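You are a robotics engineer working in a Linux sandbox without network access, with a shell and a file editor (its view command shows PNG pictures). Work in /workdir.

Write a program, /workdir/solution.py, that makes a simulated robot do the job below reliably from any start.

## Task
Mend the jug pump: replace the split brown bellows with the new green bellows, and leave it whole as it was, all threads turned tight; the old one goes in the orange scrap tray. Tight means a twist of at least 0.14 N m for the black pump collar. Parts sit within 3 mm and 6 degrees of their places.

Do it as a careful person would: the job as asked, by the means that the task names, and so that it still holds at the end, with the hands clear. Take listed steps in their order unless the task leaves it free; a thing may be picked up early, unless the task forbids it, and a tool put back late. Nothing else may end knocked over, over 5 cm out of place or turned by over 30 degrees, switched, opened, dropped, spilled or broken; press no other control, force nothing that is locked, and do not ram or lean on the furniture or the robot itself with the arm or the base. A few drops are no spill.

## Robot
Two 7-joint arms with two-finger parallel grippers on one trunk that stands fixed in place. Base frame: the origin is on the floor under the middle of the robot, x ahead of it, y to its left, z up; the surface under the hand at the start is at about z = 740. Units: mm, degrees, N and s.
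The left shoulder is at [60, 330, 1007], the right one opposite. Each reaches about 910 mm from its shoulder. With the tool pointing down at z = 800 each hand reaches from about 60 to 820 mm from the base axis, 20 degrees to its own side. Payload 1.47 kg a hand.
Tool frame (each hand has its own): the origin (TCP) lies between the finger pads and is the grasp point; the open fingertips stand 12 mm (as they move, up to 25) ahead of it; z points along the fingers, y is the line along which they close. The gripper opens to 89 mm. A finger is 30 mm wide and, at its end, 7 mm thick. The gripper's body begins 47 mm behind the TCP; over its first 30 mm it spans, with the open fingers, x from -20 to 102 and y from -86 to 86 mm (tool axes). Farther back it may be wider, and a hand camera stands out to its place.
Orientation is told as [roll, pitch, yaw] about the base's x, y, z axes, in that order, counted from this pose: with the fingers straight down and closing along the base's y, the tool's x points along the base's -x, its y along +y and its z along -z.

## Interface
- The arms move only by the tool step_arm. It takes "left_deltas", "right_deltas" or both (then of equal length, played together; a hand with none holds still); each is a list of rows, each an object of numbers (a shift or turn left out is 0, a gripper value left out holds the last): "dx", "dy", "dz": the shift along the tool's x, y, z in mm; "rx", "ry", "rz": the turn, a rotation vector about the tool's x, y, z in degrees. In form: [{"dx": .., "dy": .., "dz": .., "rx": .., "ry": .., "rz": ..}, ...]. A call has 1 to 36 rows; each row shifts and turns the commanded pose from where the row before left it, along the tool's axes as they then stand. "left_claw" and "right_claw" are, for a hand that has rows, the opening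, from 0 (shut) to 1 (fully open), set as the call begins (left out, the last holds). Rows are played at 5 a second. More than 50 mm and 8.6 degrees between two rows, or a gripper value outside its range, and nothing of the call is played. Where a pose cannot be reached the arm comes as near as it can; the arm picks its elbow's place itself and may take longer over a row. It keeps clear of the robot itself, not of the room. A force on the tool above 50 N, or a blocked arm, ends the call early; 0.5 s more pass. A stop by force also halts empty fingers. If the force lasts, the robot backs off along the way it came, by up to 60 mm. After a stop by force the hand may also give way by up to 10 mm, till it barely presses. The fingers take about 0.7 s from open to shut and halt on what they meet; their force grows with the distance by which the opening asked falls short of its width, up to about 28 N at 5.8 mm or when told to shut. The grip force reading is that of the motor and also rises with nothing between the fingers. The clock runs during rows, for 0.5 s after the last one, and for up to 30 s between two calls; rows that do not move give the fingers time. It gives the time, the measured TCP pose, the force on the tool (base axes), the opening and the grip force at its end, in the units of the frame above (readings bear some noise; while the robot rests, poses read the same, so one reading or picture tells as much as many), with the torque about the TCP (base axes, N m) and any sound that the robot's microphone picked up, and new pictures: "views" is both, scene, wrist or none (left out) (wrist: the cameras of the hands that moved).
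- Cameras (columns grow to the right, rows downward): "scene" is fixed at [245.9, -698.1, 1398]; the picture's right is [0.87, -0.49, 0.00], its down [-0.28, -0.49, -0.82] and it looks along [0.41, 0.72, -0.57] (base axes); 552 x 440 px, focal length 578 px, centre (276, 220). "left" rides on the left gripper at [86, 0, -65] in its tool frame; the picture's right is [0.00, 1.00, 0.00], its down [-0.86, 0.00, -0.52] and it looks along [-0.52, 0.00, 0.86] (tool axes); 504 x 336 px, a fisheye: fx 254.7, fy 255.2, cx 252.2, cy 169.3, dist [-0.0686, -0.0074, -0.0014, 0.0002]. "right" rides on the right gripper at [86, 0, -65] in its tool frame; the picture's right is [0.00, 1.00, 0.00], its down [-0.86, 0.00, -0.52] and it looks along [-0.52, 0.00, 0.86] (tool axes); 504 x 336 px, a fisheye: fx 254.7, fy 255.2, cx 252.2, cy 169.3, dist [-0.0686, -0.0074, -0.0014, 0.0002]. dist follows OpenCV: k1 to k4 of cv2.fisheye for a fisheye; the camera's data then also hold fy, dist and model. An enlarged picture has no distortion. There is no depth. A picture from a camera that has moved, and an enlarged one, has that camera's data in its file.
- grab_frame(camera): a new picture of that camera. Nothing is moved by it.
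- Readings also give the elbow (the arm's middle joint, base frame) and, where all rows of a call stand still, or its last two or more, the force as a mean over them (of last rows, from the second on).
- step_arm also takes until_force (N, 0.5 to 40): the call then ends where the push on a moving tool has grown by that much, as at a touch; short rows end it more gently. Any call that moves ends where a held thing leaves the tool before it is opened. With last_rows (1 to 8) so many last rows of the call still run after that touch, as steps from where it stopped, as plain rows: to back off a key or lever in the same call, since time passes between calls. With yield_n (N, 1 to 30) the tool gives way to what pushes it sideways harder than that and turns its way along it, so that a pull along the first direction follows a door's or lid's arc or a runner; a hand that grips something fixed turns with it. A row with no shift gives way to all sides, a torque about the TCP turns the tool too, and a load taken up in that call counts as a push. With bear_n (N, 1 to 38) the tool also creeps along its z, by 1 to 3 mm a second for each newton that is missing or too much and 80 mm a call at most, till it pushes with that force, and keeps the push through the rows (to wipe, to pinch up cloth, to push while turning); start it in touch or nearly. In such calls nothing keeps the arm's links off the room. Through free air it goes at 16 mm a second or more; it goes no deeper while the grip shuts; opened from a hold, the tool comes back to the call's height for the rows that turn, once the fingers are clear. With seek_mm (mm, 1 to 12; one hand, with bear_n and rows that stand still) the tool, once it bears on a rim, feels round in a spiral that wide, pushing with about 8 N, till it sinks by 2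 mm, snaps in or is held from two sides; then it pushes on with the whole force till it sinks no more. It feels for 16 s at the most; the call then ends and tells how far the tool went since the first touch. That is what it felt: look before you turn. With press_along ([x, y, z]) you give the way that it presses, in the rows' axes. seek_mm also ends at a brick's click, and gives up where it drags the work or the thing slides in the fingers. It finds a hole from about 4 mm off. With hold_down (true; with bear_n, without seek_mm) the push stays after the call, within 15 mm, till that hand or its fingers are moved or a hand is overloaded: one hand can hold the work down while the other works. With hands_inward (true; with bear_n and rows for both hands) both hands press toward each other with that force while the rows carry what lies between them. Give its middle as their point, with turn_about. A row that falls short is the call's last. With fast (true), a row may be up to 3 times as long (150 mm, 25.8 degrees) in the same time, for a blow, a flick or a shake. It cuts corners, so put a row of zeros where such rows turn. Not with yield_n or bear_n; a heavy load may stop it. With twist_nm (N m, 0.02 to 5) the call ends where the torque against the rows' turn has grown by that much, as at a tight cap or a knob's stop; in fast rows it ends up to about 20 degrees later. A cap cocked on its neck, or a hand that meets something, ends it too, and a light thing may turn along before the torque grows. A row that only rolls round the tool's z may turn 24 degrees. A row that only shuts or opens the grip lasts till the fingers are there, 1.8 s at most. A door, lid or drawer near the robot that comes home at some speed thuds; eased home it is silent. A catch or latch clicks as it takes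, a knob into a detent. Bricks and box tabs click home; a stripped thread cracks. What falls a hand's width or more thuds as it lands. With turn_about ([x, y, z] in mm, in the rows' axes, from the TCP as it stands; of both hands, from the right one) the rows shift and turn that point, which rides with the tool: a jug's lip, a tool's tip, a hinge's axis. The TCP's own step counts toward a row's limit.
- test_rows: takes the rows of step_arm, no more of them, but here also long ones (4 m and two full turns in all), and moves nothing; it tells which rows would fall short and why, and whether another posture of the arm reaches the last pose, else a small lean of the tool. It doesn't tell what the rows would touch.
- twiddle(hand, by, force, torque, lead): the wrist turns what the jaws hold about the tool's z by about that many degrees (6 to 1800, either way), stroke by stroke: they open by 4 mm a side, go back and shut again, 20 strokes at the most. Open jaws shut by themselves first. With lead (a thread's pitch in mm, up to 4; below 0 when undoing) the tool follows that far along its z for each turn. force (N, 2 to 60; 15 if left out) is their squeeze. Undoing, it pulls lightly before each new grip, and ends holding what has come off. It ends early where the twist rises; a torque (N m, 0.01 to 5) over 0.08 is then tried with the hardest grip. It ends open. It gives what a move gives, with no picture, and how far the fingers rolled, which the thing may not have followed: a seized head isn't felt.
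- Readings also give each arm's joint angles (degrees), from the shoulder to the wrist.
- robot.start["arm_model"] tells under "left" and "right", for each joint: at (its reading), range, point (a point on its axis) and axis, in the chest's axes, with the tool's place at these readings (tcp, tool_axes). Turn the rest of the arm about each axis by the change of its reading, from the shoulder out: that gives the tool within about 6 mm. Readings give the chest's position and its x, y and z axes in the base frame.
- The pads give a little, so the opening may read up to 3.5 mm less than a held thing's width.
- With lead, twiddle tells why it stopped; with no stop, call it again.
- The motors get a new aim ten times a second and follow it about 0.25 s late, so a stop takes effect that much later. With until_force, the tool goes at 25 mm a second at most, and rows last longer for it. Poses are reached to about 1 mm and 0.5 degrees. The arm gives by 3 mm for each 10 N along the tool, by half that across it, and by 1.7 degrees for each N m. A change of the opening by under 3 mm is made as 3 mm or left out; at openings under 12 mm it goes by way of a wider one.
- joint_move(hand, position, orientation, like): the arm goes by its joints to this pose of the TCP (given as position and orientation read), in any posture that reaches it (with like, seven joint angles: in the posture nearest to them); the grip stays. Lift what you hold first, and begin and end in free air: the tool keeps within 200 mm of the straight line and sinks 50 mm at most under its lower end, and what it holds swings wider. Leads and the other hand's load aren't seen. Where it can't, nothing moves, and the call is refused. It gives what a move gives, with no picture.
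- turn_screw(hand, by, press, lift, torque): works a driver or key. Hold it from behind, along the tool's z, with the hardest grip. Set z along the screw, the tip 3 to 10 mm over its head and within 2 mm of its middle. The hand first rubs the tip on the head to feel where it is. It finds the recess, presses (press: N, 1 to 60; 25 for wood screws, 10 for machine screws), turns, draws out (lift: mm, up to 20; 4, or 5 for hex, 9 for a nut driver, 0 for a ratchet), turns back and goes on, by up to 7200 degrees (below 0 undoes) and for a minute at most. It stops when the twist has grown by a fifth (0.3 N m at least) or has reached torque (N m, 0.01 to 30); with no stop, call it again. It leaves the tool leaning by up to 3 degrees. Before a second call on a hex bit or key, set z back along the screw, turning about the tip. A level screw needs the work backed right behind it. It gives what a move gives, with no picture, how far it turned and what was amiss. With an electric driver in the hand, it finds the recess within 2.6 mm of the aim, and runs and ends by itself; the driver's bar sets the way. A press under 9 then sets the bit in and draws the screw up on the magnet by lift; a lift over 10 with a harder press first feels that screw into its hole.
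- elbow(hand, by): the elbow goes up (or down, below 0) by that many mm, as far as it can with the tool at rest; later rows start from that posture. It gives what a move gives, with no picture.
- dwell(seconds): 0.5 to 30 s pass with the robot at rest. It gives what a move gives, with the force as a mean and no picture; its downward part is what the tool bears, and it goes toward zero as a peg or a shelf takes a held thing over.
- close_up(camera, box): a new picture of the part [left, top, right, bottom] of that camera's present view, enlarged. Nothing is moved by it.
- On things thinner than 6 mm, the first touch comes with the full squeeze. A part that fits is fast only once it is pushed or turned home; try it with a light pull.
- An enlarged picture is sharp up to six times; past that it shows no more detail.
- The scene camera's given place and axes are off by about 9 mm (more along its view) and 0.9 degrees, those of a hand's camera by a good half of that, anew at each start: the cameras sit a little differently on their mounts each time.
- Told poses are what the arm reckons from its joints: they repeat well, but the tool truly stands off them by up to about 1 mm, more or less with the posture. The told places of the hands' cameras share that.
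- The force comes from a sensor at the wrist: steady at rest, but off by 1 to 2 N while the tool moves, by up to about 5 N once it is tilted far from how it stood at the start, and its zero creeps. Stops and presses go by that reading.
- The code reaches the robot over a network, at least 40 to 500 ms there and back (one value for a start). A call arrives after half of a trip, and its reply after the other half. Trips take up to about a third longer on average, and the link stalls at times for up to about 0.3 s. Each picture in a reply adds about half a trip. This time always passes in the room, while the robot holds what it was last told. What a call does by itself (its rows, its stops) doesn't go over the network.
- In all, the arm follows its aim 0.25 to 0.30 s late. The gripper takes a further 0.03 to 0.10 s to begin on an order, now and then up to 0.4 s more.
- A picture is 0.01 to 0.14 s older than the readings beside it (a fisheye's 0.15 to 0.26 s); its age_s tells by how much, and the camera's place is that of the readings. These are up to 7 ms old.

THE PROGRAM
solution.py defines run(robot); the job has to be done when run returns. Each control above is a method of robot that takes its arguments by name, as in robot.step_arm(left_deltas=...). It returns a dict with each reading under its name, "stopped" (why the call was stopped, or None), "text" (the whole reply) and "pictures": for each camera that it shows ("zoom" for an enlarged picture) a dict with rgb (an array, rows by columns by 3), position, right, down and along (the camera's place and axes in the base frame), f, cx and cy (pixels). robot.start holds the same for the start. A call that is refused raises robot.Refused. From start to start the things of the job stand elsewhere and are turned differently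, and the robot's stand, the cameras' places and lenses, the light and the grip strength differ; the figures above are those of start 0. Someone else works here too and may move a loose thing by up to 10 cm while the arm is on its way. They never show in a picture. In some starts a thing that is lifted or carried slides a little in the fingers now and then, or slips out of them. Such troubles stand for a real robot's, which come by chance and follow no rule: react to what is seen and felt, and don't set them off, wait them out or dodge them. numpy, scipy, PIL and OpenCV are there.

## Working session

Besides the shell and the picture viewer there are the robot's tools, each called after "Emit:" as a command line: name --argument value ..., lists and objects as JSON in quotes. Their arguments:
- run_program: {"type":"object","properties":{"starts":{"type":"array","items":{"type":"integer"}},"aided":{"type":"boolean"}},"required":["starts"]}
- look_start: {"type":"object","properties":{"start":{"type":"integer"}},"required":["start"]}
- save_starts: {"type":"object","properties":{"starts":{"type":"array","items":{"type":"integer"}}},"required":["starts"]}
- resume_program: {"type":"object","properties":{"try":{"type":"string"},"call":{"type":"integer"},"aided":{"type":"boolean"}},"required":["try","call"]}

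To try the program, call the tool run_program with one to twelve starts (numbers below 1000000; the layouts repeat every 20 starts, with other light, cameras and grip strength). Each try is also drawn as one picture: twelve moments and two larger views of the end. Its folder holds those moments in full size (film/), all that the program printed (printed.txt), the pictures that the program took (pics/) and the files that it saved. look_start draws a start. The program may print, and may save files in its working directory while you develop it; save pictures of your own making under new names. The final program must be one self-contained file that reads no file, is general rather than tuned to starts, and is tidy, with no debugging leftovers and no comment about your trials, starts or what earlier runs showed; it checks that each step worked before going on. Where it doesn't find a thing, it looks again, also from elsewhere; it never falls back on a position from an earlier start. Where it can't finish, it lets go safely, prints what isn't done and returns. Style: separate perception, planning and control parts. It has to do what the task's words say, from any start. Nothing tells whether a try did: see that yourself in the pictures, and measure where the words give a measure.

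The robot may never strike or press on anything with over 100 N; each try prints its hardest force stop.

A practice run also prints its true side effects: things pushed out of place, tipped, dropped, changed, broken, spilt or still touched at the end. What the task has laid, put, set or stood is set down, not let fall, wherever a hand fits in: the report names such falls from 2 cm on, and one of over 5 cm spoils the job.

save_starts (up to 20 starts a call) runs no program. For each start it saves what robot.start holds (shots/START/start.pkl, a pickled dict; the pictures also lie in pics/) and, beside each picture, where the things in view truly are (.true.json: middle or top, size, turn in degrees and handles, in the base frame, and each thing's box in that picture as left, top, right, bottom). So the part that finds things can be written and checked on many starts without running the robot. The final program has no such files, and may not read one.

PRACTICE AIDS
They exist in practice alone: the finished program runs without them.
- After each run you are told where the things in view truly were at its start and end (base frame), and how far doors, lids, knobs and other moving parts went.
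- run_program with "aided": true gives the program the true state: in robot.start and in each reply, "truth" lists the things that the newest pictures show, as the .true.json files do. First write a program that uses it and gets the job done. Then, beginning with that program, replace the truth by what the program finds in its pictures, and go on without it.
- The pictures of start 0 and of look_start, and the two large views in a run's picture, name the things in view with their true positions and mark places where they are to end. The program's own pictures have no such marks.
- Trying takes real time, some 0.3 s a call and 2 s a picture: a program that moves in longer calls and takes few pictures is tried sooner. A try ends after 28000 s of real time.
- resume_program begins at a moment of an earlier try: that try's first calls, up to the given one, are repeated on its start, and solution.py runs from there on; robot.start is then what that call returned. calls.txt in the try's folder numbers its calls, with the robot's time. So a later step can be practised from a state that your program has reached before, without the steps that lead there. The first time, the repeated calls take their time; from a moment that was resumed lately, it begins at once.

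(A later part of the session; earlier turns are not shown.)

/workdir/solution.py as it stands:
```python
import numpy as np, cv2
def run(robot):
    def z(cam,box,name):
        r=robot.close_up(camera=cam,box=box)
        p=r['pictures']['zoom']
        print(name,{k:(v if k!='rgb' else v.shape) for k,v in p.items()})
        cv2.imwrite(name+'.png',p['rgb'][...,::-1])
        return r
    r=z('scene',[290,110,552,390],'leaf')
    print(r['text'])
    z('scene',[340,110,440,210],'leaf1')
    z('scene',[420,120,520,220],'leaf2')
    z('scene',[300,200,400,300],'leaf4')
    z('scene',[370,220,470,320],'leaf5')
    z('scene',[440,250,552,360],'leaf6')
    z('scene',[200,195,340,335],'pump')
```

Emit:
run_program --starts '[2]'

```text
start 2: the program ran to its end; ended at 2 s after 7 calls; force stops 0; side effects: none; picture: runs/002_start2/film.png
truly, at the start (base frame, mm): white pump body middle [438.0, -17.0, 805.0], turned -88.0 degrees; new green bellows middle [475.0, 137.0, 780.0], turned -8.0 degrees; blue pump head middle [409.0, -18.0, 883.0], turned -88.0 degrees; black pump collar middle [409.0, -18.0, 861.0], turned -88.0 degrees; orange scrap tray top [420.0, -214.0, 752.0], turned -93.0 degrees; orange scrap tray middle [420.0, -214.0, 763.0], turned -93.0 degrees; teal drying board middle [399.0, -63.0, 744.0], turned -93.0 degrees; jug pump leaflet middle [713.0, -55.0, 873.0], turned -81.0 degrees
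truly, at the end (base frame, mm): white pump body middle [438.0, -17.0, 805.0], turned -88.0 degrees; new green bellows middle [475.0, 137.0, 780.0], turned -8.0 degrees; blue pump head middle [409.0, -18.0, 883.0], turned -88.0 degrees; black pump collar middle [409.0, -18.0, 861.0], turned -88.0 degrees; orange scrap tray top [420.0, -214.0, 752.0], turned -93.0 degrees; orange scrap tray middle [420.0, -214.0, 763.0], turned -93.0 degrees; teal drying board middle [399.0, -63.0, 744.0], turned -93.0 degrees; jug pump leaflet middle [713.0, -55.0, 873.0], turned -81.0 degrees
leaf {'position': array([ 219.2, -785.7, 1089.5]), 'right': array([ 0.9641, -0.2654,  0.    ]), 'down': array([-0.0691, -0.2511, -0.9655]), 'along': array([ 0.2562,  0.9309, -0.2604]), 'f': 940.9, 'cx': 118.3, 'cy': 172.9, 'age_s': 0.089, 'rgb': (440, 552, 3)}
1.57 times; it has an f, cx and cy of its own
leaf1 {'position': array([ 219.2, -785.7, 1089.5]), 'right': array([ 0.9641, -0.2654,  0.    ]), 'down': array([-0.0691, -0.2511, -0.9655]), 'along': array([ 0.2562,  0.9309, -0.2604]), 'f': 2634.4, 'cx': -225.6, 'cy': 484.0, 'age_s': 0.103, 'rgb': (440, 552, 3)}
leaf2 {'position': array([ 219.2, -785.7, 1089.5]), 'right': array([ 0.9641, -0.2654,  0.    ]), 'down': array([-0.0691, -0.2511, -0.9655]), 'along': array([ 0.2562,  0.9309, -0.2604]), 'f': 2634.4, 'cx': -577.6, 'cy': 440.0, 'age_s': 0.107, 'rgb': (440, 552, 3)}
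leaf4 {'position': array([ 219.2, -785.7, 1089.5]), 'right': array([ 0.9641, -0.2654,  0.    ]), 'down': array([-0.0691, -0.2511, -0.9655]), 'along': array([ 0.2562,  0.9309, -0.2604]), 'f': 2634.4, 'cx': -49.6, 'cy': 88.0, 'age_s': 0.055, 'rgb': (440, 552, 3)}
leaf5 {'position': array([ 219.2, -785.7, 1089.5]), 'right': array([ 0.9641, -0.2654,  0.    ]), 'down': array([-0.0691, -0.2511, -0.9655]), 'along': array([ 0.2562,  0.9309, -0.2604]), 'f': 2634.4, 'cx': -357.6, 'cy': -0.0, 'age_s': 0.079, 'rgb': (440, 552, 3)}
leaf6 {'position': array([ 219.2, -785.7, 1089.5]), 'right': array([ 0.9641, -0.2654,  0.    ]), 'down': array([-0.0691, -0.2511, -0.9655]), 'along': array([ 0.2562,  0.9309, -0.2604]), 'f': 2394.9, 'cx': -552.0, 'cy': -120.0, 'age_s': 0.083, 'rgb': (440, 552, 3)}
pump {'position': array([ 219.2, -785.7, 1089.5]), 'right': array([ 0.9641, -0.2654,  0.    ]), 'down': array([-0.0691, -0.2511, -0.9655]), 'along': array([ 0.2562,  0.9309, -0.2604]), 'f': 1881.7, 'cx': 294.9, 'cy': 78.6, 'age_s': 0.107, 'rgb': (440, 552, 3)}
```

```bash
cd /workdir; ls -R runs/002_start2; cd runs/002_start2; cat calls.txt; python3 -c "
import cv2,numpy as np
I=[cv2.imread(n+'.png') for n in ['leaf','leaf1','leaf2','leaf4','leaf5','pump']]
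cv2.imwrite('/workdir/pics/a.png',np.vstack([np.hstack(I[:3]),np.hstack(I[3:])]))"
```

```text
runs/002_start2:
calls.txt
film
film.png
leaf.png
leaf1.png
leaf2.png
leaf4.png
leaf5.png
leaf6.png
pics
printed.txt
pump.png
solution.py

runs/002_start2/film:
00_0s.png
01_0s.png
02_0s.png
03_0s.png
04_0s.png
05_0s.png
06_2s.png
07_2s.png
08_2s.png
09_2s.png
10_2s.png
11_2s.png

runs/002_start2/pics:
000_left.json
000_left.png
000_right.json
000_right.png
000_scene.json
000_scene.png
001_zoom.json
001_zoom.png
002_zoom.json
002_zoom.png
003_zoom.json
003_zoom.png
004_zoom.json
004_zoom.png
005_zoom.json
005_zoom.png
006_zoom.json
006_zoom.png
007_zoom.json
007_zoom.png
1 0.1 s close_up
2 0.4 s close_up
3 0.7 s close_up
4 0.9 s close_up
5 1.2 s close_up
6 1.5 s close_up
7 1.8 s close_up
```

View /workdir/pics/a.png

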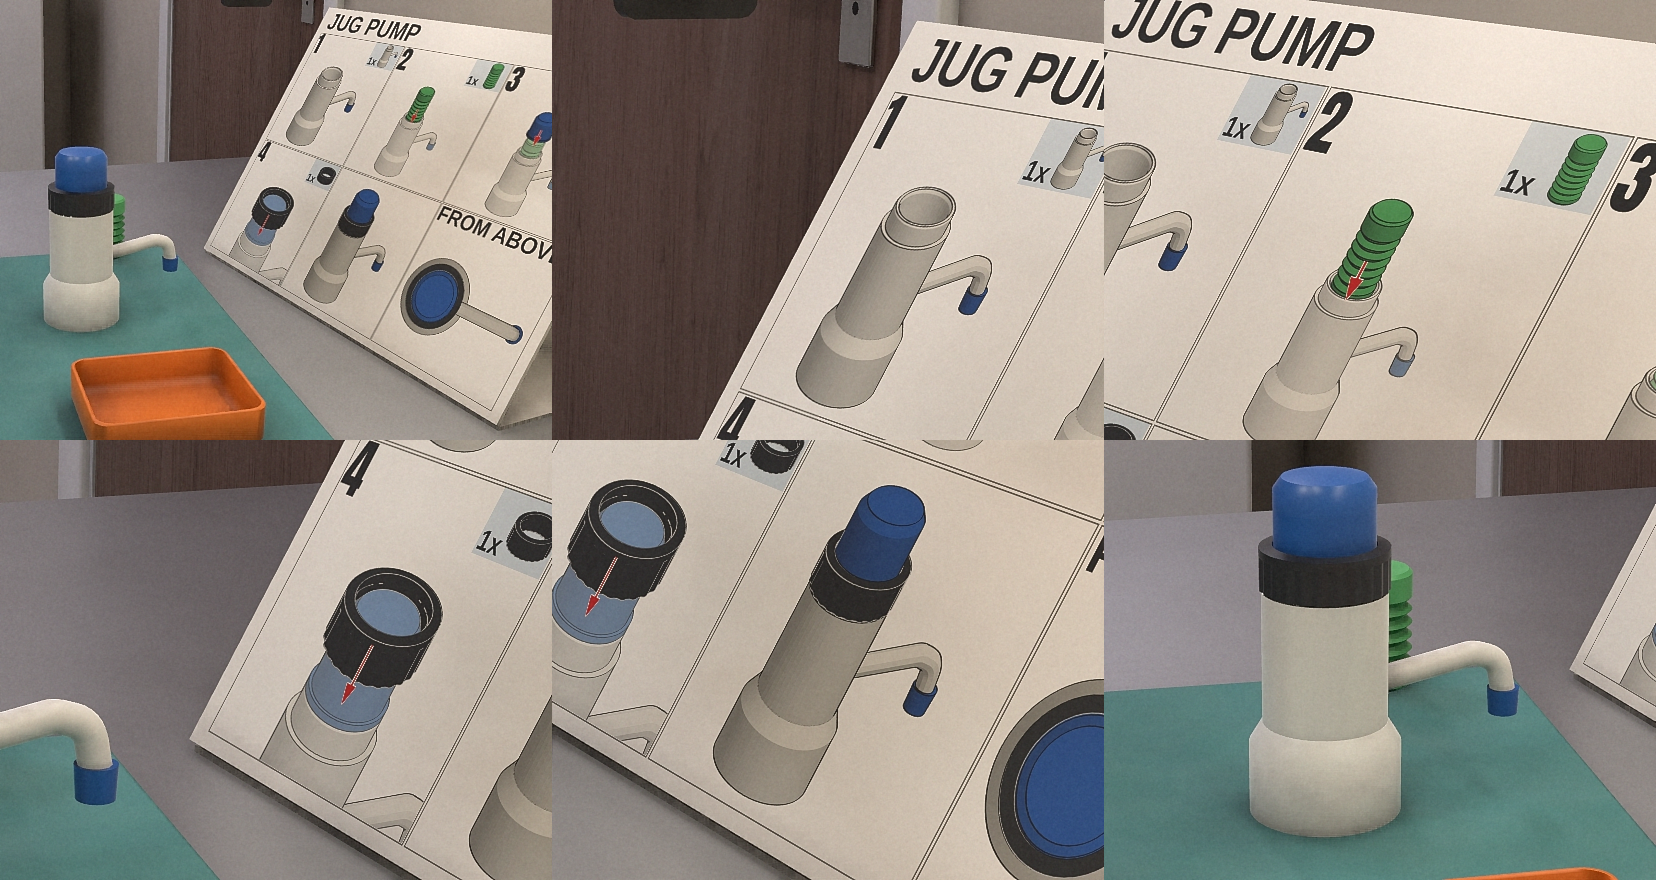

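```bash
mkdir -p /workdir/dev; cd /workdir/dev; cat > xlib.py <<'E'
import numpy as np, cv2, pickle
from scipy.spatial.transform import Rotation as Rot
np.set_printoptions(precision=2,suppress=True,linewidth=160)
R0=np.diag([-1.,1,-1])
def Rof(o): return Rot.from_euler('xyz',o,degrees=True).as_matrix()@R0
def eul(R): return [float(v) for v in Rot.from_matrix(R@R0).as_euler('xyz',degrees=True)]
def down(camdir): return Rof([0,0,camdir-180])
def side(az,tilt=0):
    a=np.radians(az);t=np.radians(tilt)
    z=np.array([np.cos(a)*np.cos(t),np.sin(a)*np.cos(t),-np.sin(t)]); x=np.array([np.cos(a)*np.sin(t),np.sin(a)*np.sin(t),np.cos(t)])
    return np.c_[x,np.cross(z,x),z]
class X:
    def __init__(s,robot):
        s.r=robot; s.s=dict(robot.start); s.n=0
    def up(s,r):
        s.s.update(r); return r
    def pose(s,h): return np.array(s.s[h+'_position']),Rof(s.s[h+'_orientation'])
    def rows(s,h,p,R=None,step=40,ang=8,frm=None):
        p0,Ra=frm or s.pose(h)
        if R is None: R=Ra
        p=np.array(p,float)
        rv=Rot.from_matrix(Ra.T@R).as_rotvec(degrees=True)
        n=int(max(1,np.ceil(np.linalg.norm(p-p0)/step),np.ceil(np.linalg.norm(rv)/ang)))
        out=[];Rc=Ra
        for i in range(n):
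            d=Rc.T@(p-p0)/n
            out.append(dict(dx=d[0],dy=d[1],dz=d[2],rx=rv[0]/n,ry=rv[1]/n,rz=rv[2]/n))
            Rc=Rc@Rot.from_rotvec(rv/n,degrees=True).as_matrix()
        return [{k:float(v) for k,v in o.items()} for o in out]
    def rep(s,h,tag=''):
        t=s.s
        print(tag,h,'t',t['time'],'p',t[h+'_position'],'o',t[h+'_orientation'],'F',t[h+'_wrist_force'],'T',t[h+'_torque'],'w',t[h+'_grip_width'],t[h+'_grip_force'],t['stopped'] or '')
        ex=[l for l in t['text'].split('\n') if not l.startswith(('left_','right_','time','chest'))]
        if ex: print('    |',' / '.join(ex))
    def step(s,h,rows,claw=None,tag='',**k):
        if claw is not None: k[h+'_claw']=claw
        r=s.up(s.r.step_arm(**{h+'_deltas':rows},**k)); s.rep(h,tag); return r
    def go(s,h,p,R=None,step=40,ang=8,claw=None,tag='go',**k):
        rows=s.rows(h,p,R,step,ang)
        while rows:
            r=s.step(h,rows[:36],claw,tag,**k); rows=rows[36:]
        return r
    def rel(s,h,d,**k): return s.go(h,s.pose(h)[0]+d,**k)
    def grip(s,h,c,**k): return s.step(h,[{'dx':0}]*3,c,'grip',**k)
    def jm(s,h,p,R,like=None):
        k={} if like is None else dict(like=like)
        r=s.up(s.r.joint_move(hand=h,position=[float(v) for v in p],orientation=eul(R),**k)); s.rep(h,'jm'); print('   q',s.s[h+'_joint angles'],s.s[h+'_elbow']); return r
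    def truth(s,show=True):
        r=s.r.step_arm(left_deltas=[{'dx':0}],views='both') if False else s.r.grab_frame(camera='scene')
        T={}
        for t in r.get('truth',[]):
            if 'centre' in t:
                T[t['name']]=t
                if show and 'board' not in t['name'] and 'leaf' not in t['name']: print('   T',t['name'],t['centre'],t['size'],t['yaw'],t['tilt'],t['foot_top_z'])
        return T
    def zoom(s,cam,P,half,name):
        pic=s.r.start['pictures']['scene'] if False else None
        c=s.r.grab_frame(camera=cam)['pictures'][cam] if cam!='scene' or not hasattr(s,'sc') else s.sc
        if cam=='scene': s.sc=c
        d=np.array(P)-c['position']; x,y,z=d@c['right'],d@c['down'],d@c['along']
        if cam=='scene': u,v=c['cx']+c['f']*x/z,c['cy']+c['f']*y/z
        else:
            r=np.hypot(x,y);th=np.arctan2(r,z);u,v=c['cx']+c['f']*th*x/r,c['cy']+c['f']*th*y/r
        h=half*c['f']/np.linalg.norm(d); H,W=c['rgb'].shape[:2]
        box=[max(0,u-h*W/H),max(0,v-h),min(W,u+h*W/H),min(H,v+h)]
        p=s.r.close_up(camera=cam,box=[int(b) for b in box])['pictures']['zoom']
        cv2.imwrite(name+'.png',p['rgb'][...,::-1]); return p
E
cat > mk.sh <<'E'
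#!/bin/bash
cat /workdir/dev/xlib.py /workdir/dev/$1 > /workdir/solution.py
E
chmod +x mk.sh
cat > mont.py <<'E'
import sys,cv2,numpy as np
out,n=sys.argv[1],int(sys.argv[2]); fs=sys.argv[3:]
I=[cv2.imread(f) for f in fs]
H=max(i.shape[0] for i in I);W=max(i.shape[1] for i in I)
I=[cv2.putText(cv2.copyMakeBorder(i,0,H-i.shape[0],0,W-i.shape[1],0),f.split('/')[-1][:-4],(4,14),0,.5,(0,255,255),1) for i,f in zip(I,fs)]
while len(I)%n: I.append(I[0]*0)
M=np.vstack([np.hstack(I[i:i+n]) for i in range(0,len(I),n)])
s=min(1,1600/M.shape[1],1300/M.shape[0])
cv2.imwrite('/workdir/pics/'+out+'.png',cv2.resize(M,None,fx=s,fy=s,interpolation=cv2.INTER_AREA))
E
cat > e1.py <<'E'
def run(robot):
    x=X(robot)
    P=np.array([409.,-18,0])
    az=-35
    Rh=side(az); a=Rh[:,2]
    x.jm('left',P-a*130+[0,0,960],Rh)
    x.go('left',P-a*100+[0,0,812],Rh)
    x.go('left',P-a*100+[0,0,812],Rh,views='wrist')
    x.go('left',P-a*5+[0,0,812],Rh,step=20)
    x.go('left',P-a*5+[0,0,812],Rh,step=20)
    x.grip('left',0,views='wrist')
    print(x.s['left_joint angles'],x.s['left_elbow'])
    x.truth()
    x.zoom('scene',P+[-40,0,860],130,'hold')
    x.jm('right',P+[0,0,1000],down(az))
    x.go('right',P+[0,0,960],down(az),views='wrist')
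    for z in (880,870,862):
        print(z,robot.test_rows(right_deltas=x.rows('right',P+[0,0,z],down(az)))['text'])
    x.go('right',P+[0,0,864],down(az),step=15,views='wrist')
    x.zoom('scene',P+[-40,0,860],130,'hold2')
    for s in (1,-1):
        print(s,robot.test_rows(right_deltas=[{'rz':s*10}]*18)['text'])
E
./mk.sh e1.py
```

```text
(no output)
```

Emit:
run_program --starts '[2]' --aided true

```text
start 2: the program ran to its end; ended at 26 s after 18 calls; force stops 0; side effects: none; picture: runs/003_start2/film.png
truly, at the start (base frame, mm): white pump body middle [438.0, -17.0, 805.0], turned -88.0 degrees; new green bellows middle [475.0, 137.0, 780.0], turned -8.0 degrees; blue pump head middle [409.0, -18.0, 883.0], turned -88.0 degrees; black pump collar middle [409.0, -18.0, 861.0], turned -88.0 degrees; orange scrap tray top [420.0, -214.0, 752.0], turned -93.0 degrees; orange scrap tray middle [420.0, -214.0, 763.0], turned -93.0 degrees; teal drying board middle [399.0, -63.0, 744.0], turned -93.0 degrees; jug pump leaflet middle [713.0, -55.0, 873.0], turned -81.0 degrees
truly, at the end (base frame, mm): white pump body middle [438.0, -17.0, 805.0], turned -88.0 degrees; new green bellows middle [475.0, 137.0, 780.0], turned -8.0 degrees; blue pump head middle [409.0, -18.0, 883.0], turned -88.0 degrees; black pump collar middle [409.0, -18.0, 861.0], turned -88.0 degrees; orange scrap tray top [420.0, -214.0, 752.0], turned -93.0 degrees; teal drying board middle [399.0, -63.0, 744.0], turned -93.0 degrees; orange scrap tray middle [420.0, -214.0, 763.0], turned -93.0 degrees; jug pump leaflet middle [713.0, -55.0, 873.0], turned -81.0 degrees
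 89.9, 119.4] F [0.3, 0.8, -0.5] T [-0.05, -0.05, -0.14] w 88.8 0.1 
    | left hand out of reach, approached as far as the arm can: row 2 (row 2: joint 1, 5 at its end (1 is at the shoulder); short by 5.0 mm and 0.0 degrees) / left joints allow a turn about the tool's z of: [330.0, -20.0]
go left t 12.2 p [335.7, 32.9, 840.9] o [-5.9, 89.6, 139.3] F [0.2, 1.1, -0.3] T [-0.04, -0.04, -0.15] w 88.8 0.2 
    | left hand out of reach, approached as far as the arm can: row 2 (row 2: joint 1, 5 at its end (1 is at the shoulder); short by 19.0 mm and 1.0 degrees) / left joints allow a turn about the tool's z of: [330.0, -20.0]
go left t 13.1 p [342.5, 27.8, 838.8] o [7.9, 89.1, 153.0] F [0.5, 1.0, -0.4] T [-0.05, -0.05, -0.16] w 88.8 0.0 
    | left hand out of reach, approached as far as the arm can: row 1 (row 1: joint 1, 5 at its end (1 is at the shoulder); short by 9.0 mm and 0.0 degrees) / left joints allow a turn about the tool's z of: [330.0, -20.0]
grip left t 15.0 p [342.4, 27.3, 838.9] o [8.2, 89.1, 153.5] F [0.7, 1.1, -0.6] T [-0.06, -0.06, -0.2] w 0.0 23.1 
    | left joints allow a turn about the tool's z of: [330.0, -20.0]
[174.9, -34.6, -130.7, 169.5, -175.9, 104.5, 155.7] [257.2, 307.2, 1229.2]
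   T white pump body [438.0, -17.0, 805.0] [68.0, 126.0, 115.0] -88.0 0 [748.0, 863.0]
   T new green bellows [475.0, 137.0, 780.0] [38.0, 38.0, 64.0] -8.0 0 [748.0, 812.0]
   T blue pump head [409.0, -18.0, 883.0] [49.0, 49.0, 40.0] -88.0 0 [863.0, 903.0]
   T black pump collar [409.0, -18.0, 861.0] [58.0, 58.0, 20.0] -88.0 0 [851.0, 871.0]
   T orange scrap tray [420.0, -214.0, 763.0] [100.0, 120.0, 30.0] -93.0 0 [748.0, 778.0]
jm right t 21.1 p [409.4, -18.2, 1000.2] o [-0.1, 0.1, 145.0] F [0.2, 0.1, -0.1] T [-0.01, 0.03, 0.01] w 88.8 0.1 
   q [52.5, -1.5, -10.6, 113.2, -0.3, 68.2, 77.0] [94.2, -300.9, 1301.1]
go right t 22.2 p [408.6, -17.8, 959.4] o [-0.1, 0.1, 145.1] F [0.5, -0.1, 0.0] T [0.02, 0.06, 0.01] w 88.8 0.1 
    | right joints allow a turn about the tool's z of: [90.0, -250.0]
880 every row is in reach
870 every row is in reach
862 every row is in reach
go right t 24.9 p [408.1, -18.5, 864.4] o [0.1, 0.0, 145.0] F [-0.4, -0.2, -0.2] T [0.03, -0.06, 0.01] w 88.8 0.0 
    | right joints allow a turn about the tool's z of: [100.0, -250.0]
1 right hand would fall short: row 16, 17, 18 (row 16: joint 7 at its end (1 is at the shoulder); short by 0.0 mm and 11.0 degrees; another posture of the arm reaches the last pose)
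-1 every row is in reach
```

```bash
cd /workdir; head -12 runs/003_start2/printed.txt | cut -c1-260; python3 dev/mont.py a 2 runs/003_start2/hold*.png
```

```text
solution.py:73: UserWarning: Gimbal lock detected. Setting third angle to zero since it is not possible to uniquely determine all angles.
  x.jm('left',P-a*130+[0,0,960],Rh)
jm left t 7.2 p [302.5, 56.8, 959.4] o [-97.6, 89.9, 47.6] F [0.8, 1.2, -0.1] T [-0.01, 0.0, -0.22] w 88.8 0.0 
   q [49.2, -36.3, 21.0, 181.1, -141.7, 55.9, 170.2] [-42.0, 419.0, 1271.8]
go left t 8.7 p [313.7, 48.6, 893.7] o [93.0, 89.8, -122.0] F [0.4, 0.8, -0.2] T [-0.03, -0.02, -0.13] w 88.8 0.0 
    | left hand out of reach, approached as far as the arm can: row 2 (row 2: joint 7 at its end (1 is at the shoulder); short by 7.0 mm and 0.0 degrees) / left joints allow a turn about the tool's z of: [350.0, 0.0]
go left t 11.0 p [321.5, 42.6, 844.0] o [-25.7, 89.9, 119.4] F [0.3, 0.8, -0.5] T [-0.05, -0.05, -0.14] w 88.8 0.1 
    | left hand out of reach, approached as far as the arm can: row 2 (row 2: joint 1, 5 at its end (1 is at the shoulder); short by 5.0 mm and 0.0 degrees) / left joints allow a turn about the tool's z of: [330.0, -20.0]
go left t 12.2 p [335.7, 32.9, 840.9] o [-5.9, 89.6, 139.3] F [0.2, 1.1, -0.3] T [-0.04, -0.04, -0.15] w 88.8 0.2 
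    | left hand out of reach, approached as far as the arm can: row 2 (row 2: joint 1, 5 at its end (1 is at the shoulder); short by 19.0 mm and 1.0 degrees) / left joints allow a turn about the tool's z of: [330.0, -20.0]
go left t 13.1 p [342.5, 27.8, 838.8] o [7.9, 89.1, 153.0] F [0.5, 1.0, -0.4] T [-0.05, -0.05, -0.16] w 88.8 0.0 
    | left hand out of reach, approached as far as the arm can: row 1 (row 1: joint 1, 5 at its end (1 is at the shoulder); short by 9.0 mm and 0.0 degrees) / left joints allow a turn about the tool's z of: [330.0, -20.0]
```

View /workdir/runs/003_start2/film.png

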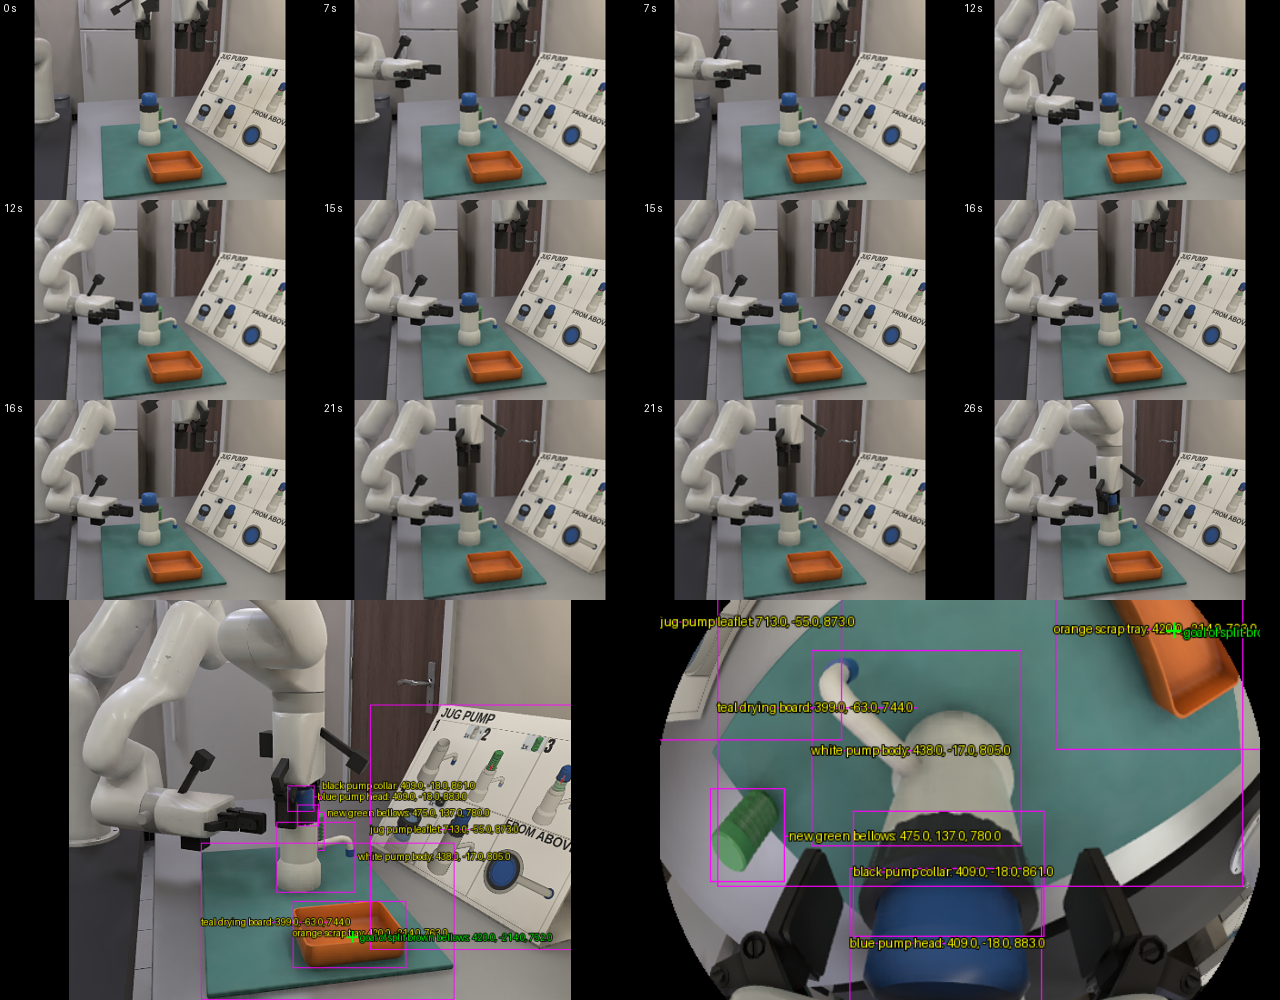

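```bash
cd /workdir/dev; cat > e2.py <<'E'
def run(robot):
    x=X(robot)
    P=np.array([409.,-18,0])
    x.jm('right',P+[0,0,1000],down(-60))
    x.go('right',P+[0,0,864],down(-60),step=25)
    x.go('right',P+[0,0,862],down(-60),step=15)
    x.grip('right',0,views='wrist')
    x.step('right',[{'dx':0}]*5,bear_n=25,hold_down=True)
    x.truth()
    for i in range(8):
        x.step('right',[{'rz':-2}]*2,bear_n=25,hold_down=True)
        x.truth()
    for i in range(4):
        x.step('right',[{'rz':-8}]*5,bear_n=15,hold_down=True)
        x.truth()
    x.zoom('scene',P+[0,0,860],100,'z1')
E
./mk.sh e2.py
```

```text
(no output)
```

Emit:
run_program --starts '[2]' --aided true

```text
start 2: the program ran to its end; ended at 32 s after 32 calls; force stops 0; side effects: pump body is still touched; pump head is still touched; pump collar is still touched; picture: runs/004_start2/film.png
truly, at the start (base frame, mm): white pump body middle [438.0, -17.0, 805.0], turned -88.0 degrees; new green bellows middle [475.0, 137.0, 780.0], turned -8.0 degrees; blue pump head middle [409.0, -18.0, 883.0], turned -88.0 degrees; black pump collar middle [409.0, -18.0, 861.0], turned -88.0 degrees; orange scrap tray top [420.0, -214.0, 752.0], turned -93.0 degrees; orange scrap tray middle [420.0, -214.0, 763.0], turned -93.0 degrees; teal drying board middle [399.0, -63.0, 744.0], turned -93.0 degrees; jug pump leaflet middle [713.0, -55.0, 873.0], turned -81.0 degrees
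truly, at the end (base frame, mm): white pump body middle [380.0, -13.0, 805.0], turned 90.0 degrees; new green bellows middle [475.0, 137.0, 780.0], turned -8.0 degrees; blue pump head middle [410.0, -14.0, 883.0], turned 101.0 degrees; black pump collar middle [409.0, -14.0, 861.0], turned 100.0 degrees; orange scrap tray top [420.0, -214.0, 752.0], turned -93.0 degrees; teal drying board middle [399.0, -62.0, 744.0], turned -93.0 degrees; orange scrap tray middle [420.0, -214.0, 763.0], turned -93.0 degrees; jug pump leaflet middle [713.0, -55.0, 873.0], turned -81.0 degrees
0.0, 30.0] -93.0 0 [748.0, 778.0]
 right t 24.9 p [411.3, -14.6, 855.6] o [-0.3, 0.3, -168.4] F [-1.8, 1.5, 14.7] T [0.01, 0.25, -0.26] w 56.7 26.5 
    | right joints allow a turn about the tool's z of: [150.0, -210.0]
   T white pump body [426.0, 11.0, 805.0] [68.0, 126.0, 115.0] -29.0 0 [748.0, 863.0]
   T new green bellows [475.0, 137.0, 780.0] [38.0, 38.0, 64.0] -8.0 0 [748.0, 812.0]
   T blue pump head [411.0, -15.0, 883.0] [49.0, 49.0, 40.0] -19.0 0 [863.0, 903.0]
   T black pump collar [412.0, -14.0, 861.0] [58.0, 58.0, 20.0] -20.0 0 [851.0, 871.0]
   T orange scrap tray [420.0, -214.0, 763.0] [100.0, 120.0, 30.0] -93.0 0 [748.0, 778.0]
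 right t 26.8 p [410.8, -14.7, 855.7] o [-0.1, 0.4, -128.2] F [-3.4, -1.1, 15.5] T [0.31, 0.21, -0.05] w 56.7 26.5 
    | right joints allow a turn about the tool's z of: [190.0, -170.0]
   T white pump body [406.0, 14.0, 805.0] [68.0, 126.0, 115.0] 11.0 0 [748.0, 863.0]
   T new green bellows [475.0, 137.0, 780.0] [38.0, 38.0, 64.0] -8.0 0 [748.0, 812.0]
   T blue pump head [411.0, -15.0, 883.0] [49.0, 49.0, 40.0] 21.0 0 [863.0, 903.0]
   T black pump collar [411.0, -14.0, 861.0] [58.0, 58.0, 20.0] 20.0 0 [851.0, 871.0]
   T orange scrap tray [420.0, -214.0, 763.0] [100.0, 120.0, 30.0] -93.0 0 [748.0, 778.0]
 right t 28.8 p [411.4, -13.7, 855.6] o [0.0, 0.5, -88.3] F [-1.3, 1.9, 15.2] T [0.25, 0.32, -0.23] w 56.7 26.3 
    | right joints allow a turn about the tool's z of: [230.0, -130.0]
   T white pump body [389.0, 5.0, 805.0] [68.0, 126.0, 115.0] 50.0 0 [748.0, 863.0]
   T new green bellows [475.0, 137.0, 780.0] [38.0, 38.0, 64.0] -8.0 0 [748.0, 812.0]
   T blue pump head [411.0, -14.0, 883.0] [49.0, 49.0, 40.0] 61.0 0 [863.0, 903.0]
   T black pump collar [411.0, -13.0, 861.0] [58.0, 58.0, 20.0] 60.0 0 [851.0, 871.0]
   T orange scrap tray [420.0, -214.0, 763.0] [100.0, 120.0, 30.0] -93.0 0 [748.0, 778.0]
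 right t 30.9 p [409.7, -14.0, 855.7] o [-0.1, 0.3, -48.1] F [-5.2, 1.9, 16.3] T [0.03, 0.22, -0.26] w 56.7 26.4 
    | right joints allow a turn about the tool's z of: [270.0, -90.0]
   T white pump body [380.0, -13.0, 805.0] [68.0, 126.0, 115.0] 90.0 0 [748.0, 863.0]
   T new green bellows [475.0, 137.0, 780.0] [38.0, 38.0, 64.0] -8.0 0 [748.0, 812.0]
   T blue pump head [410.0, -14.0, 883.0] [49.0, 49.0, 40.0] 101.0 0 [863.0, 903.0]
   T black pump collar [409.0, -13.0, 861.0] [58.0, 58.0, 20.0] 100.0 0 [851.0, 871.0]
   T orange scrap tray [420.0, -214.0, 763.0] [100.0, 120.0, 30.0] -93.0 0 [748.0, 778.0]
```

```bash
cd /workdir; cat $(ls -d runs/* | tail -1)/printed.txt | grep -v -e tray -e green -e 'blue pump' | sed 's/right joints allow.*//' | cut -c1-200
```

```text
jm right t 5.6 p [408.8, -17.8, 1000.0] o [-0.2, -0.1, 120.2] F [0.3, -0.3, -0.3] T [0.05, 0.04, 0.02] w 88.8 0.0 
   q [46.4, -1.6, -4.6, 113.3, 0.0, 68.0, 101.7] [92.9, -301.0, 1300.9]
go right t 7.5 p [409.0, -18.6, 863.8] o [0.0, -0.1, 119.7] F [-0.1, 0.0, -0.4] T [-0.01, -0.01, 0.0] w 88.8 0.2 
    | 
go right t 8.4 p [409.7, -18.1, 861.6] o [0.4, 0.3, 120.2] F [0.0, 0.0, -0.3] T [-0.01, 0.0, 0.01] w 88.8 0.1 
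    | 
grip right t 10.1 p [409.5, -18.1, 861.8] o [0.3, 0.3, 120.2] F [-0.2, 0.0, -0.1] T [-0.03, -0.03, 0.01] w 57.5 28.0 
    | 
 right t 11.9 p [409.8, -16.7, 858.1] o [0.0, 0.0, 120.4] F [-6.7, -5.1, 21.5] T [-0.06, 0.19, 0.08] w 57.1 28.0 
    | 
   T white pump body [438.0, -16.0, 806.0] [68.0, 126.0, 115.0] -88.0 1 [747.0, 864.0]
   T black pump collar [409.0, -16.0, 861.0] [58.0, 58.0, 20.0] -88.0 1 [851.0, 871.0]
 right t 13.2 p [411.0, -17.4, 856.1] o [-0.3, 0.0, 124.0] F [-6.0, -6.3, 23.0] T [-0.03, 0.25, -0.07] w 57.1 27.2 
    | 
   T white pump body [440.0, -15.0, 805.0] [68.0, 126.0, 115.0] -86.0 0 [747.0, 863.0]
   T black pump collar [411.0, -17.0, 861.0] [58.0, 58.0, 20.0] -86.0 0 [850.0, 871.0]
 right t 14.6 p [412.3, -17.7, 856.1] o [-0.5, 0.0, 127.5] F [-4.0, -6.4, 24.0] T [-0.07, 0.27, -0.1] w 57.1 27.3 
    | 
   T white pump body [441.0, -14.0, 805.0] [68.0, 126.0, 115.0] -82.0 0 [748.0, 863.0]
   T black pump collar [412.0, -18.0, 861.0] [58.0, 58.0, 20.0] -82.0 0 [851.0, 871.0]
 right t 16.0 p [413.8, -17.3, 856.0] o [-0.5, 0.1, 131.7] F [-1.6, -6.8, 24.3] T [-0.03, 0.32, -0.16] w 57.1 27.0 
    | 
   T white pump body [443.0, -12.0, 805.0] [68.0, 126.0, 115.0] -79.0 0 [748.0, 863.0]
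   T black pump collar [414.0, -17.0, 861.0] [58.0, 58.0, 20.0] -78.0 0 [851.0, 871.0]
 right t 17.4 p [414.6, -16.8, 855.6] o [-0.5, 0.1, 135.5] F [-0.4, -4.7, 24.1] T [-0.15, 0.08, -0.27] w 56.7 27.3 
    | 
   T white pump body [443.0, -11.0, 805.0] [68.0, 126.0, 115.0] -77.0 0 [748.0, 863.0]
   T black pump collar [415.0, -17.0, 861.0] [58.0, 58.0, 20.0] -75.0 0 [851.0, 871.0]
 right t 18.8 p [414.5, -16.5, 855.7] o [-0.5, 0.1, 139.4] F [-0.6, -4.8, 24.4] T [-0.21, 0.21, -0.27] w 56.7 26.8 
    | 
   T white pump body [443.0, -10.0, 805.0] [68.0, 126.0, 115.0] -77.0 0 [748.0, 863.0]
   T black pump collar [415.0, -17.0, 861.0] [58.0, 58.0, 20.0] -72.0 0 [851.0, 871.0]
 right t 20.1 p [414.3, -15.6, 855.5] o [-0.5, 0.1, 143.3] F [0.5, -2.2, 22.7] T [0.05, 0.37, -0.22] w 56.7 26.6 
    | 
   T white pump body [443.0, -9.0, 805.0] [68.0, 126.0, 115.0] -75.0 0 [748.0, 863.0]
   T black pump collar [415.0, -16.0, 861.0] [58.0, 58.0, 20.0] -68.0 0 [851.0, 871.0]
 right t 21.5 p [414.3, -14.7, 855.6] o [-0.4, 0.0, 147.2] F [-0.9, -1.6, 24.3] T [0.05, 0.41, -0.38] w 56.7 26.8 
    | 
   T white pump body [443.0, -6.0, 805.0] [68.0, 126.0, 115.0] -73.0 0 [748.0, 863.0]
   T black pump collar [415.0, -15.0, 861.0] [58.0, 58.0, 20.0] -64.0 0 [851.0, 871.0]
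 right t 22.9 p [413.7, -13.7, 855.8] o [-0.5, 0.1, 151.5] F [0.4, 1.2, 23.5] T [-0.23, 0.5, -0.31] w 56.7 26.0 
    | 
   T white pump body [442.0, -3.0, 805.0] [68.0, 126.0, 115.0] -69.0 0 [748.0, 863.0]
   T black pump collar [414.0, -14.0, 861.0] [58.0, 58.0, 20.0] -60.0 0 [851.0, 871.0]
 right t 24.9 p [411.3, -14.6, 855.6] o [-0.3, 0.3, -168.4] F [-1.8, 1.5, 14.7] T [0.01, 0.25, -0.26] w 56.7 26.5 
    | 
   T white pump body [426.0, 11.0, 805.0] [68.0, 126.0, 115.0] -29.0 0 [748.0, 863.0]
   T black pump collar [412.0, -14.0, 861.0] [58.0, 58.0, 20.0] -20.0 0 [851.0, 871.0]
 right t 26.8 p [410.8, -14.7, 855.7] o [-0.1, 0.4, -128.2] F [-3.4, -1.1, 15.5] T [0.31, 0.21, -0.05] w 56.7 26.5 
    | 
   T white pump body [406.0, 14.0, 805.0] [68.0, 126.0, 115.0] 11.0 0 [748.0, 863.0]
   T black pump collar [411.0, -14.0, 861.0] [58.0, 58.0, 20.0] 20.0 0 [851.0, 871.0]
 right t 28.8 p [411.4, -13.7, 855.6] o [0.0, 0.5, -88.3] F [-1.3, 1.9, 15.2] T [0.25, 0.32, -0.23] w 56.7 26.3 
    | 
   T white pump body [389.0, 5.0, 805.0] [68.0, 126.0, 115.0] 50.0 0 [748.0, 863.0]
   T black pump collar [411.0, -13.0, 861.0] [58.0, 58.0, 20.0] 60.0 0 [851.0, 871.0]
 right t 30.9 p [409.7, -14.0, 855.7] o [-0.1, 0.3, -48.1] F [-5.2, 1.9, 16.3] T [0.03, 0.22, -0.26] w 56.7 26.4 
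    | 
   T white pump body [380.0, -13.0, 805.0] [68.0, 126.0, 115.0] 90.0 0 [748.0, 863.0]
   T black pump collar [409.0, -13.0, 861.0] [58.0, 58.0, 20.0] 100.0 0 [851.0, 871.0]
```

```bash
cd /workdir/dev; cat > kin.py <<'E'
import numpy as np, pickle
from scipy.spatial.transform import Rotation as Rot
from xlib import *
def rot(a,t):
    K=np.array([[0,-a[2],a[1]],[a[2],0,-a[0]],[-a[1],a[0],0]]); return np.eye(3)+np.sin(t)*K+(1-np.cos(t))*K@K
class Arm:
    def __init__(s,start,h):
        m=start['arm_model'][h]; C=np.array(start['chest axes']).T; c=np.array(start['chest position'])
        s.at=np.array(m['at']); s.rng=np.array(m['range']); s.pt=np.array(m['point'])@C.T+c; s.ax=np.array(m['axis'])@C.T
        s.ax/=np.linalg.norm(s.ax,axis=1)[:,None]
        s.tcp=C@m['tcp']+c; s.R=C@np.array(m['tool_axes']).T
    def fk(s,q):
        R=np.eye(3);t=np.zeros(3);P=[];A=[]
        for i in range(7):
            P.append(R@s.pt[i]+t);A.append(R@s.ax[i])
            Ri=rot(s.ax[i],np.radians(q[i]-s.at[i])); t=t+R@(s.pt[i]-Ri@s.pt[i]); R=R@Ri
        return R@s.tcp+t,R@s.R,np.array(P),np.array(A)
    def ik(s,p,R,q,center=0.0,it=60):
        q=np.array(q,float); mid=s.rng.mean(1); half=(s.rng[:,1]-s.rng[:,0])/2
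        for k in range(it):
            pc,Rc,P,A=s.fk(q)
            e=np.r_[(p-pc)/300,Rot.from_matrix(R@Rc.T).as_rotvec()]
            J=np.r_[np.cross(A,pc-P).T/300,A.T]
            Ji=J.T@np.linalg.inv(J@J.T+1e-4*np.eye(6))
            d=Ji@e
            if center and k<it-8:
                u=(q-mid)/half; d+=(np.eye(7)-Ji@J)@(-center*u**5)
            d*=min(1,.4/max(1e-9,np.abs(d).max()))
            q=np.clip(q+np.degrees(d),s.rng[:,0],s.rng[:,1])
            if not center and np.abs(e).max()<1e-4: break
        return q,np.abs(e).max()
if __name__=='__main__':
    st=pickle.load(open('../shots/2/start.pkl','rb')); A=Arm(st,'left'); rs=np.random.RandomState(0)
    for P in ([409,-18],[310,60],[378,155],[332,-150],[580,-60]):
      print('PUMP',P)
      for az in (-90,-75,-60,-30,0,20):
        p=np.r_[P,812.];R=side(az); S=[]
        for k in range(25):
            q,e=A.ik(p,R,rs.uniform(A.rng[:,0],A.rng[:,1]),center=.3)
            if e<1e-3:
                m=np.minimum(q-A.rng[:,0],A.rng[:,1]-q).min(); _,_,Pj,_=A.fk(q)
                if Pj[4][2]>800 and Pj[3][2]>900: S.append((m,q,Pj[3],Pj[4]))
        S.sort(key=lambda a:-a[0]); L=[]
        for s in S:
            if all(np.abs(s[1]-l[1]).max()>40 for l in L): L.append(s)
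        for s in L[:2]: print(az,round(s[0]),s[1].round(),s[2].round(),s[3].round())
E
python3 kin.py
```

```text
PUMP [409, -18]
-90 21 [  71.   56.  -51.  137.  134.  121. -154.] [ 185.   97. 1144.] [376. 229. 880.]
-90 14 [ 119. -102. -114.  140.   11.    9. -127.] [237. 555. 925.] [349. 229. 858.]
-75 22 [-55.  88.  68. 137. 103.  19. 153.] [269. 542. 996.] [379. 229. 880.]
-75 19 [  75.   48.  -45.  147.  149.  111. -156.] [ 158.  107. 1177.] [315. 212. 881.]
-60 35 [-52.  83.  61. 142. 129.  39. 129.] [ 278.  533. 1018.] [337. 225. 859.]
-60 28 [ 125.  -88. -118.  141.  129.   35.  124.] [268. 542. 991.] [340. 227. 855.]
-30 25 [-40.  93.  53. 150. 145.  85. 105.] [310. 486. 962.] [232. 169. 832.]
0 23 [  17.   58.   52.  138. -136.  123.  152.] [ 301.  212. 1136.] [162.  17. 879.]
0 17 [151. 101. -67. 140. -17.   9. 132.] [-164.  149.  932.] [162.  38. 863.]
20 28 [-41. -88. 114. 124. -16.  39. 125.] [-132.  102.  995.] [156. -44. 856.]
20 16 [-143.  -55. -139.  118. -106.  119.  159.] [ 247.  144. 1145.] [168. -77. 883.]
PUMP [310, 60]
-90 19 [ -91.   99.   46.  159.  -25.   17. -110.] [ 93. 614. 925.] [238. 307. 838.]
-75 17 [ 107.  -74. -122.  159.   91.   29.  158.] [ 186.  594. 1063.] [274. 306. 882.]
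-75 17 [-69.  68.  57. 159.  93.  35. 158.] [ 201.  578. 1092.] [273. 306. 883.]
-60 21 [-89.  97.  49. 159. 115.  16. 115.] [104. 616. 936.] [246. 308. 844.]
-60 14 [ -32.  -84.  147.  167. -123.   85. -107.] [-176.  149.  995.] [124. 237. 834.]
-30 17 [ 144.   49.  -44.  164. -112.   65. -149.] [-118.  155. 1169.] [ 77. 149. 877.]
-30 15 [-52.  89.  31. 166. 122.  91. 102.] [262. 545. 965.] [133. 248. 828.]
0 24 [ -2. -91. 125. 157.  -2.  21. 128.] [-230.  275.  973.] [ 63. 120. 858.]
0 14 [  15.   70.   60.  154. -131.  147.  161.] [ 324.  214. 1081.] [ 63.  85. 884.]
20 30 [-15. -86. 120. 142.  -2.  44. 121.] [-212.  208. 1001.] [ 56.  37. 851.]
20 20 [141.  54. -50. 139. -47.  60. 155.] [-115.  137. 1151.] [ 67.   5. 881.]
PUMP [378, 155]
-90 34 [ -92.   84.   59.  147.    6.   38. -126.] [  93.  626. 1009.] [316. 402. 857.]
-90 30 [  87.  -86. -121.  147.    3.   38. -123.] [  87.  626. 1000.] [315. 402. 854.]
-75 23 [  76.  -92. -128.  158.   -4.   20. -124.] [ 27. 623. 964.] [253. 377. 854.]
-75 12 [  61.   69.  -59.  155.  130.  147. -163.] [ 238.  105. 1085.] [292. 387. 885.]
-60 18 [ 106.   98.  -33.  163. -128.  124.  -98.] [  7.  49. 925.] [189. 331. 822.]
-60 17 [ -76.  -96.  146.  164. -130.  126.  -99.] [ 17.  45. 932.] [190. 331. 824.]
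-30 15 [-87.  78.  41. 166. 118.  56. 117.] [ 107.  623. 1029.] [198. 337. 847.]
-30 15 [ -36.  -79.  141.  166. -118.   60. -115.] [-158.  128. 1023.] [130. 219. 844.]
0 17 [ 124.  -98. -149.  164.  124.  116.   96.] [243. 548. 920.] [131. 231. 820.]
0 17 [-55.  98.  31. 164. 124. 116.  96.] [245. 547. 921.] [131. 231. 821.]
20 24 [-20. -91. 126. 157.   3.  23. 124.] [-201.  192.  971.] [124. 130. 854.]
20 20 [155.  84. -58. 156. -18.  24. 139.] [-189.  168. 1009.] [129. 118. 869.]
PUMP [332, -150]
-90 24 [-30.  92.  71. 126. 106.  16. 151.] [338. 432. 979.] [368.  97. 879.]
-90 20 [  85.   46.  -39.  137.  149.  101. -155.] [ 115.   94. 1179.] [300.  97. 881.]
-75 35 [-26.  83.  63. 132. 134.  40. 130.] [ 345.  416. 1020.] [324. 103. 861.]
-75 23 [ -42.  -93.  121.  140. -151.   82. -106.] [-127.  103.  963.] [198.  69. 834.]
-60 29 [ -36.  -86.  120.  138. -146.   59. -116.] [-152.  121. 1000.] [150.  30. 846.]
-60 29 [-23.  87.  60. 138. 146.  61. 115.] [349. 403. 999.] [268.  98. 845.]
-30 22 [  34.   48.   41.  136. -150.  103.  153.] [ 243.  164. 1173.] [136.   3. 880.]
-30 20 [ -29.  -92.  109.  126. -104.   16. -155.] [-170.  143.  982.] [102. -55. 881.]
0 31 [144.  84. -65. 116. -33.  37. 134.] [-149.  118. 1016.] [ 85. -96. 865.]
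0 27 [-34. -89. 113. 116. -24.  35. 129.] [-156.  126.  993.] [ 85. -91. 860.]
20 41 [128.  77. -55.  94. -30.  68. 128.] [ -85.   72. 1042.] [  80. -178.  859.]
20 29 [-46. -87. 116.  95. -15.  63. 120.] [-109.   85. 1000.] [  78. -172.  850.]
PUMP [580, -60]
-90 32 [  44.   61.  -35.   99.  127.  102. -143.] [ 279.  158. 1112.] [535. 187. 873.]
-90 28 [ -34.   90.   69.  100.   37.   30. -134.] [331. 451. 990.] [526. 187. 865.]
-75 27 [  51.   54.  -33.  111.  140.   94. -148.] [ 249.  144. 1142.] [477. 168. 876.]
-75 10 [  89.  108.  -72.  113. -159.  104.  -99.] [117.  57. 903.] [444. 159. 823.]
-60 19 [ 142.  -97. -105.  107.  121.   16.  139.] [320. 467. 957.] [500. 179. 869.]
-60 18 [  56.   49.  -31.  119.  157.   85. -153.] [ 221.  136. 1165.] [427. 136. 880.]
-30 29 [ 107.   85.  -65.  116. -146.   46. -126.] [  20.   35. 1009.] [336.  10. 857.]
-30 20 [-32.  92.  66. 120. 155.  63. 112.] [334. 442. 974.] [402. 124. 841.]
0 11 [-16. 107.  72. 114. 159. 103.  99.] [338. 357. 904.] [333.  15. 823.]
20 34 [103.  84. -64.  96. -42.  39. 135.] [  38.   33. 1015.] [330. -94. 866.]
20 27 [  49.   56.   11.   93. -107.   90.  148.] [ 231.  117. 1127.] [ 334. -106.  876.]
```

```bash
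cd /workdir/dev; cat > e3.py <<'E'
def run(robot):
    x=X(robot)
    c=robot.start['pictures']['scene']['position']
    P=np.array([400.,-150,900])
    d=P-c; a=np.degrees(np.arctan2(d[1],d[0]))
    def shot(n,plane):
        p,R=x.pose('right')
        pic=x.zoom('scene',p+[0,0,70],125,n)
        im=np.ascontiguousarray(pic['rgb'][...,::-1])
        # rectify on the tool plane
        s=3
        U,V=np.meshgrid(np.arange(-130,130,1/s),np.arange(-200,40,1/s))
        W=p+U[...,None]*R[:,plane]+V[...,None]*R[:,2]-pic['position']
        u=pic['cx']+pic['f']*(W@pic['right'])/(W@pic['along']); v=pic['cy']+pic['f']*(W@pic['down'])/(W@pic['along'])
        o=cv2.remap(im,u.astype('f4'),v.astype('f4'),cv2.INTER_CUBIC)
        o=(255*(o/255.)**.55).astype('u1')
        for k in range(-120,130,20):
            cv2.line(o,((k+130)*s,0),((k+130)*s,720),(0,0,255) if k==0 else (0,200,0),1); cv2.putText(o,str(k),((k+130)*s,715),0,.4,(255,0,0))
        for k in range(-200,40,20):
            cv2.line(o,(0,(k+200)*s),(780,(k+200)*s),(0,0,255) if k==0 else (0,200,0),1); cv2.putText(o,str(k),(0,(k+200)*s),0,.4,(255,0,0))
        cv2.imwrite(n+'_r.png',o)
    x.go('right',P,down(a+90)); x.go('right',P,down(a+90),claw=.64)
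    shot('g1',0)
    x.go('right',P,down(a+180)); x.go('right',P,down(a+180))
    shot('g2',1)
E
./mk.sh e3.py
```

```text
(no output)
```

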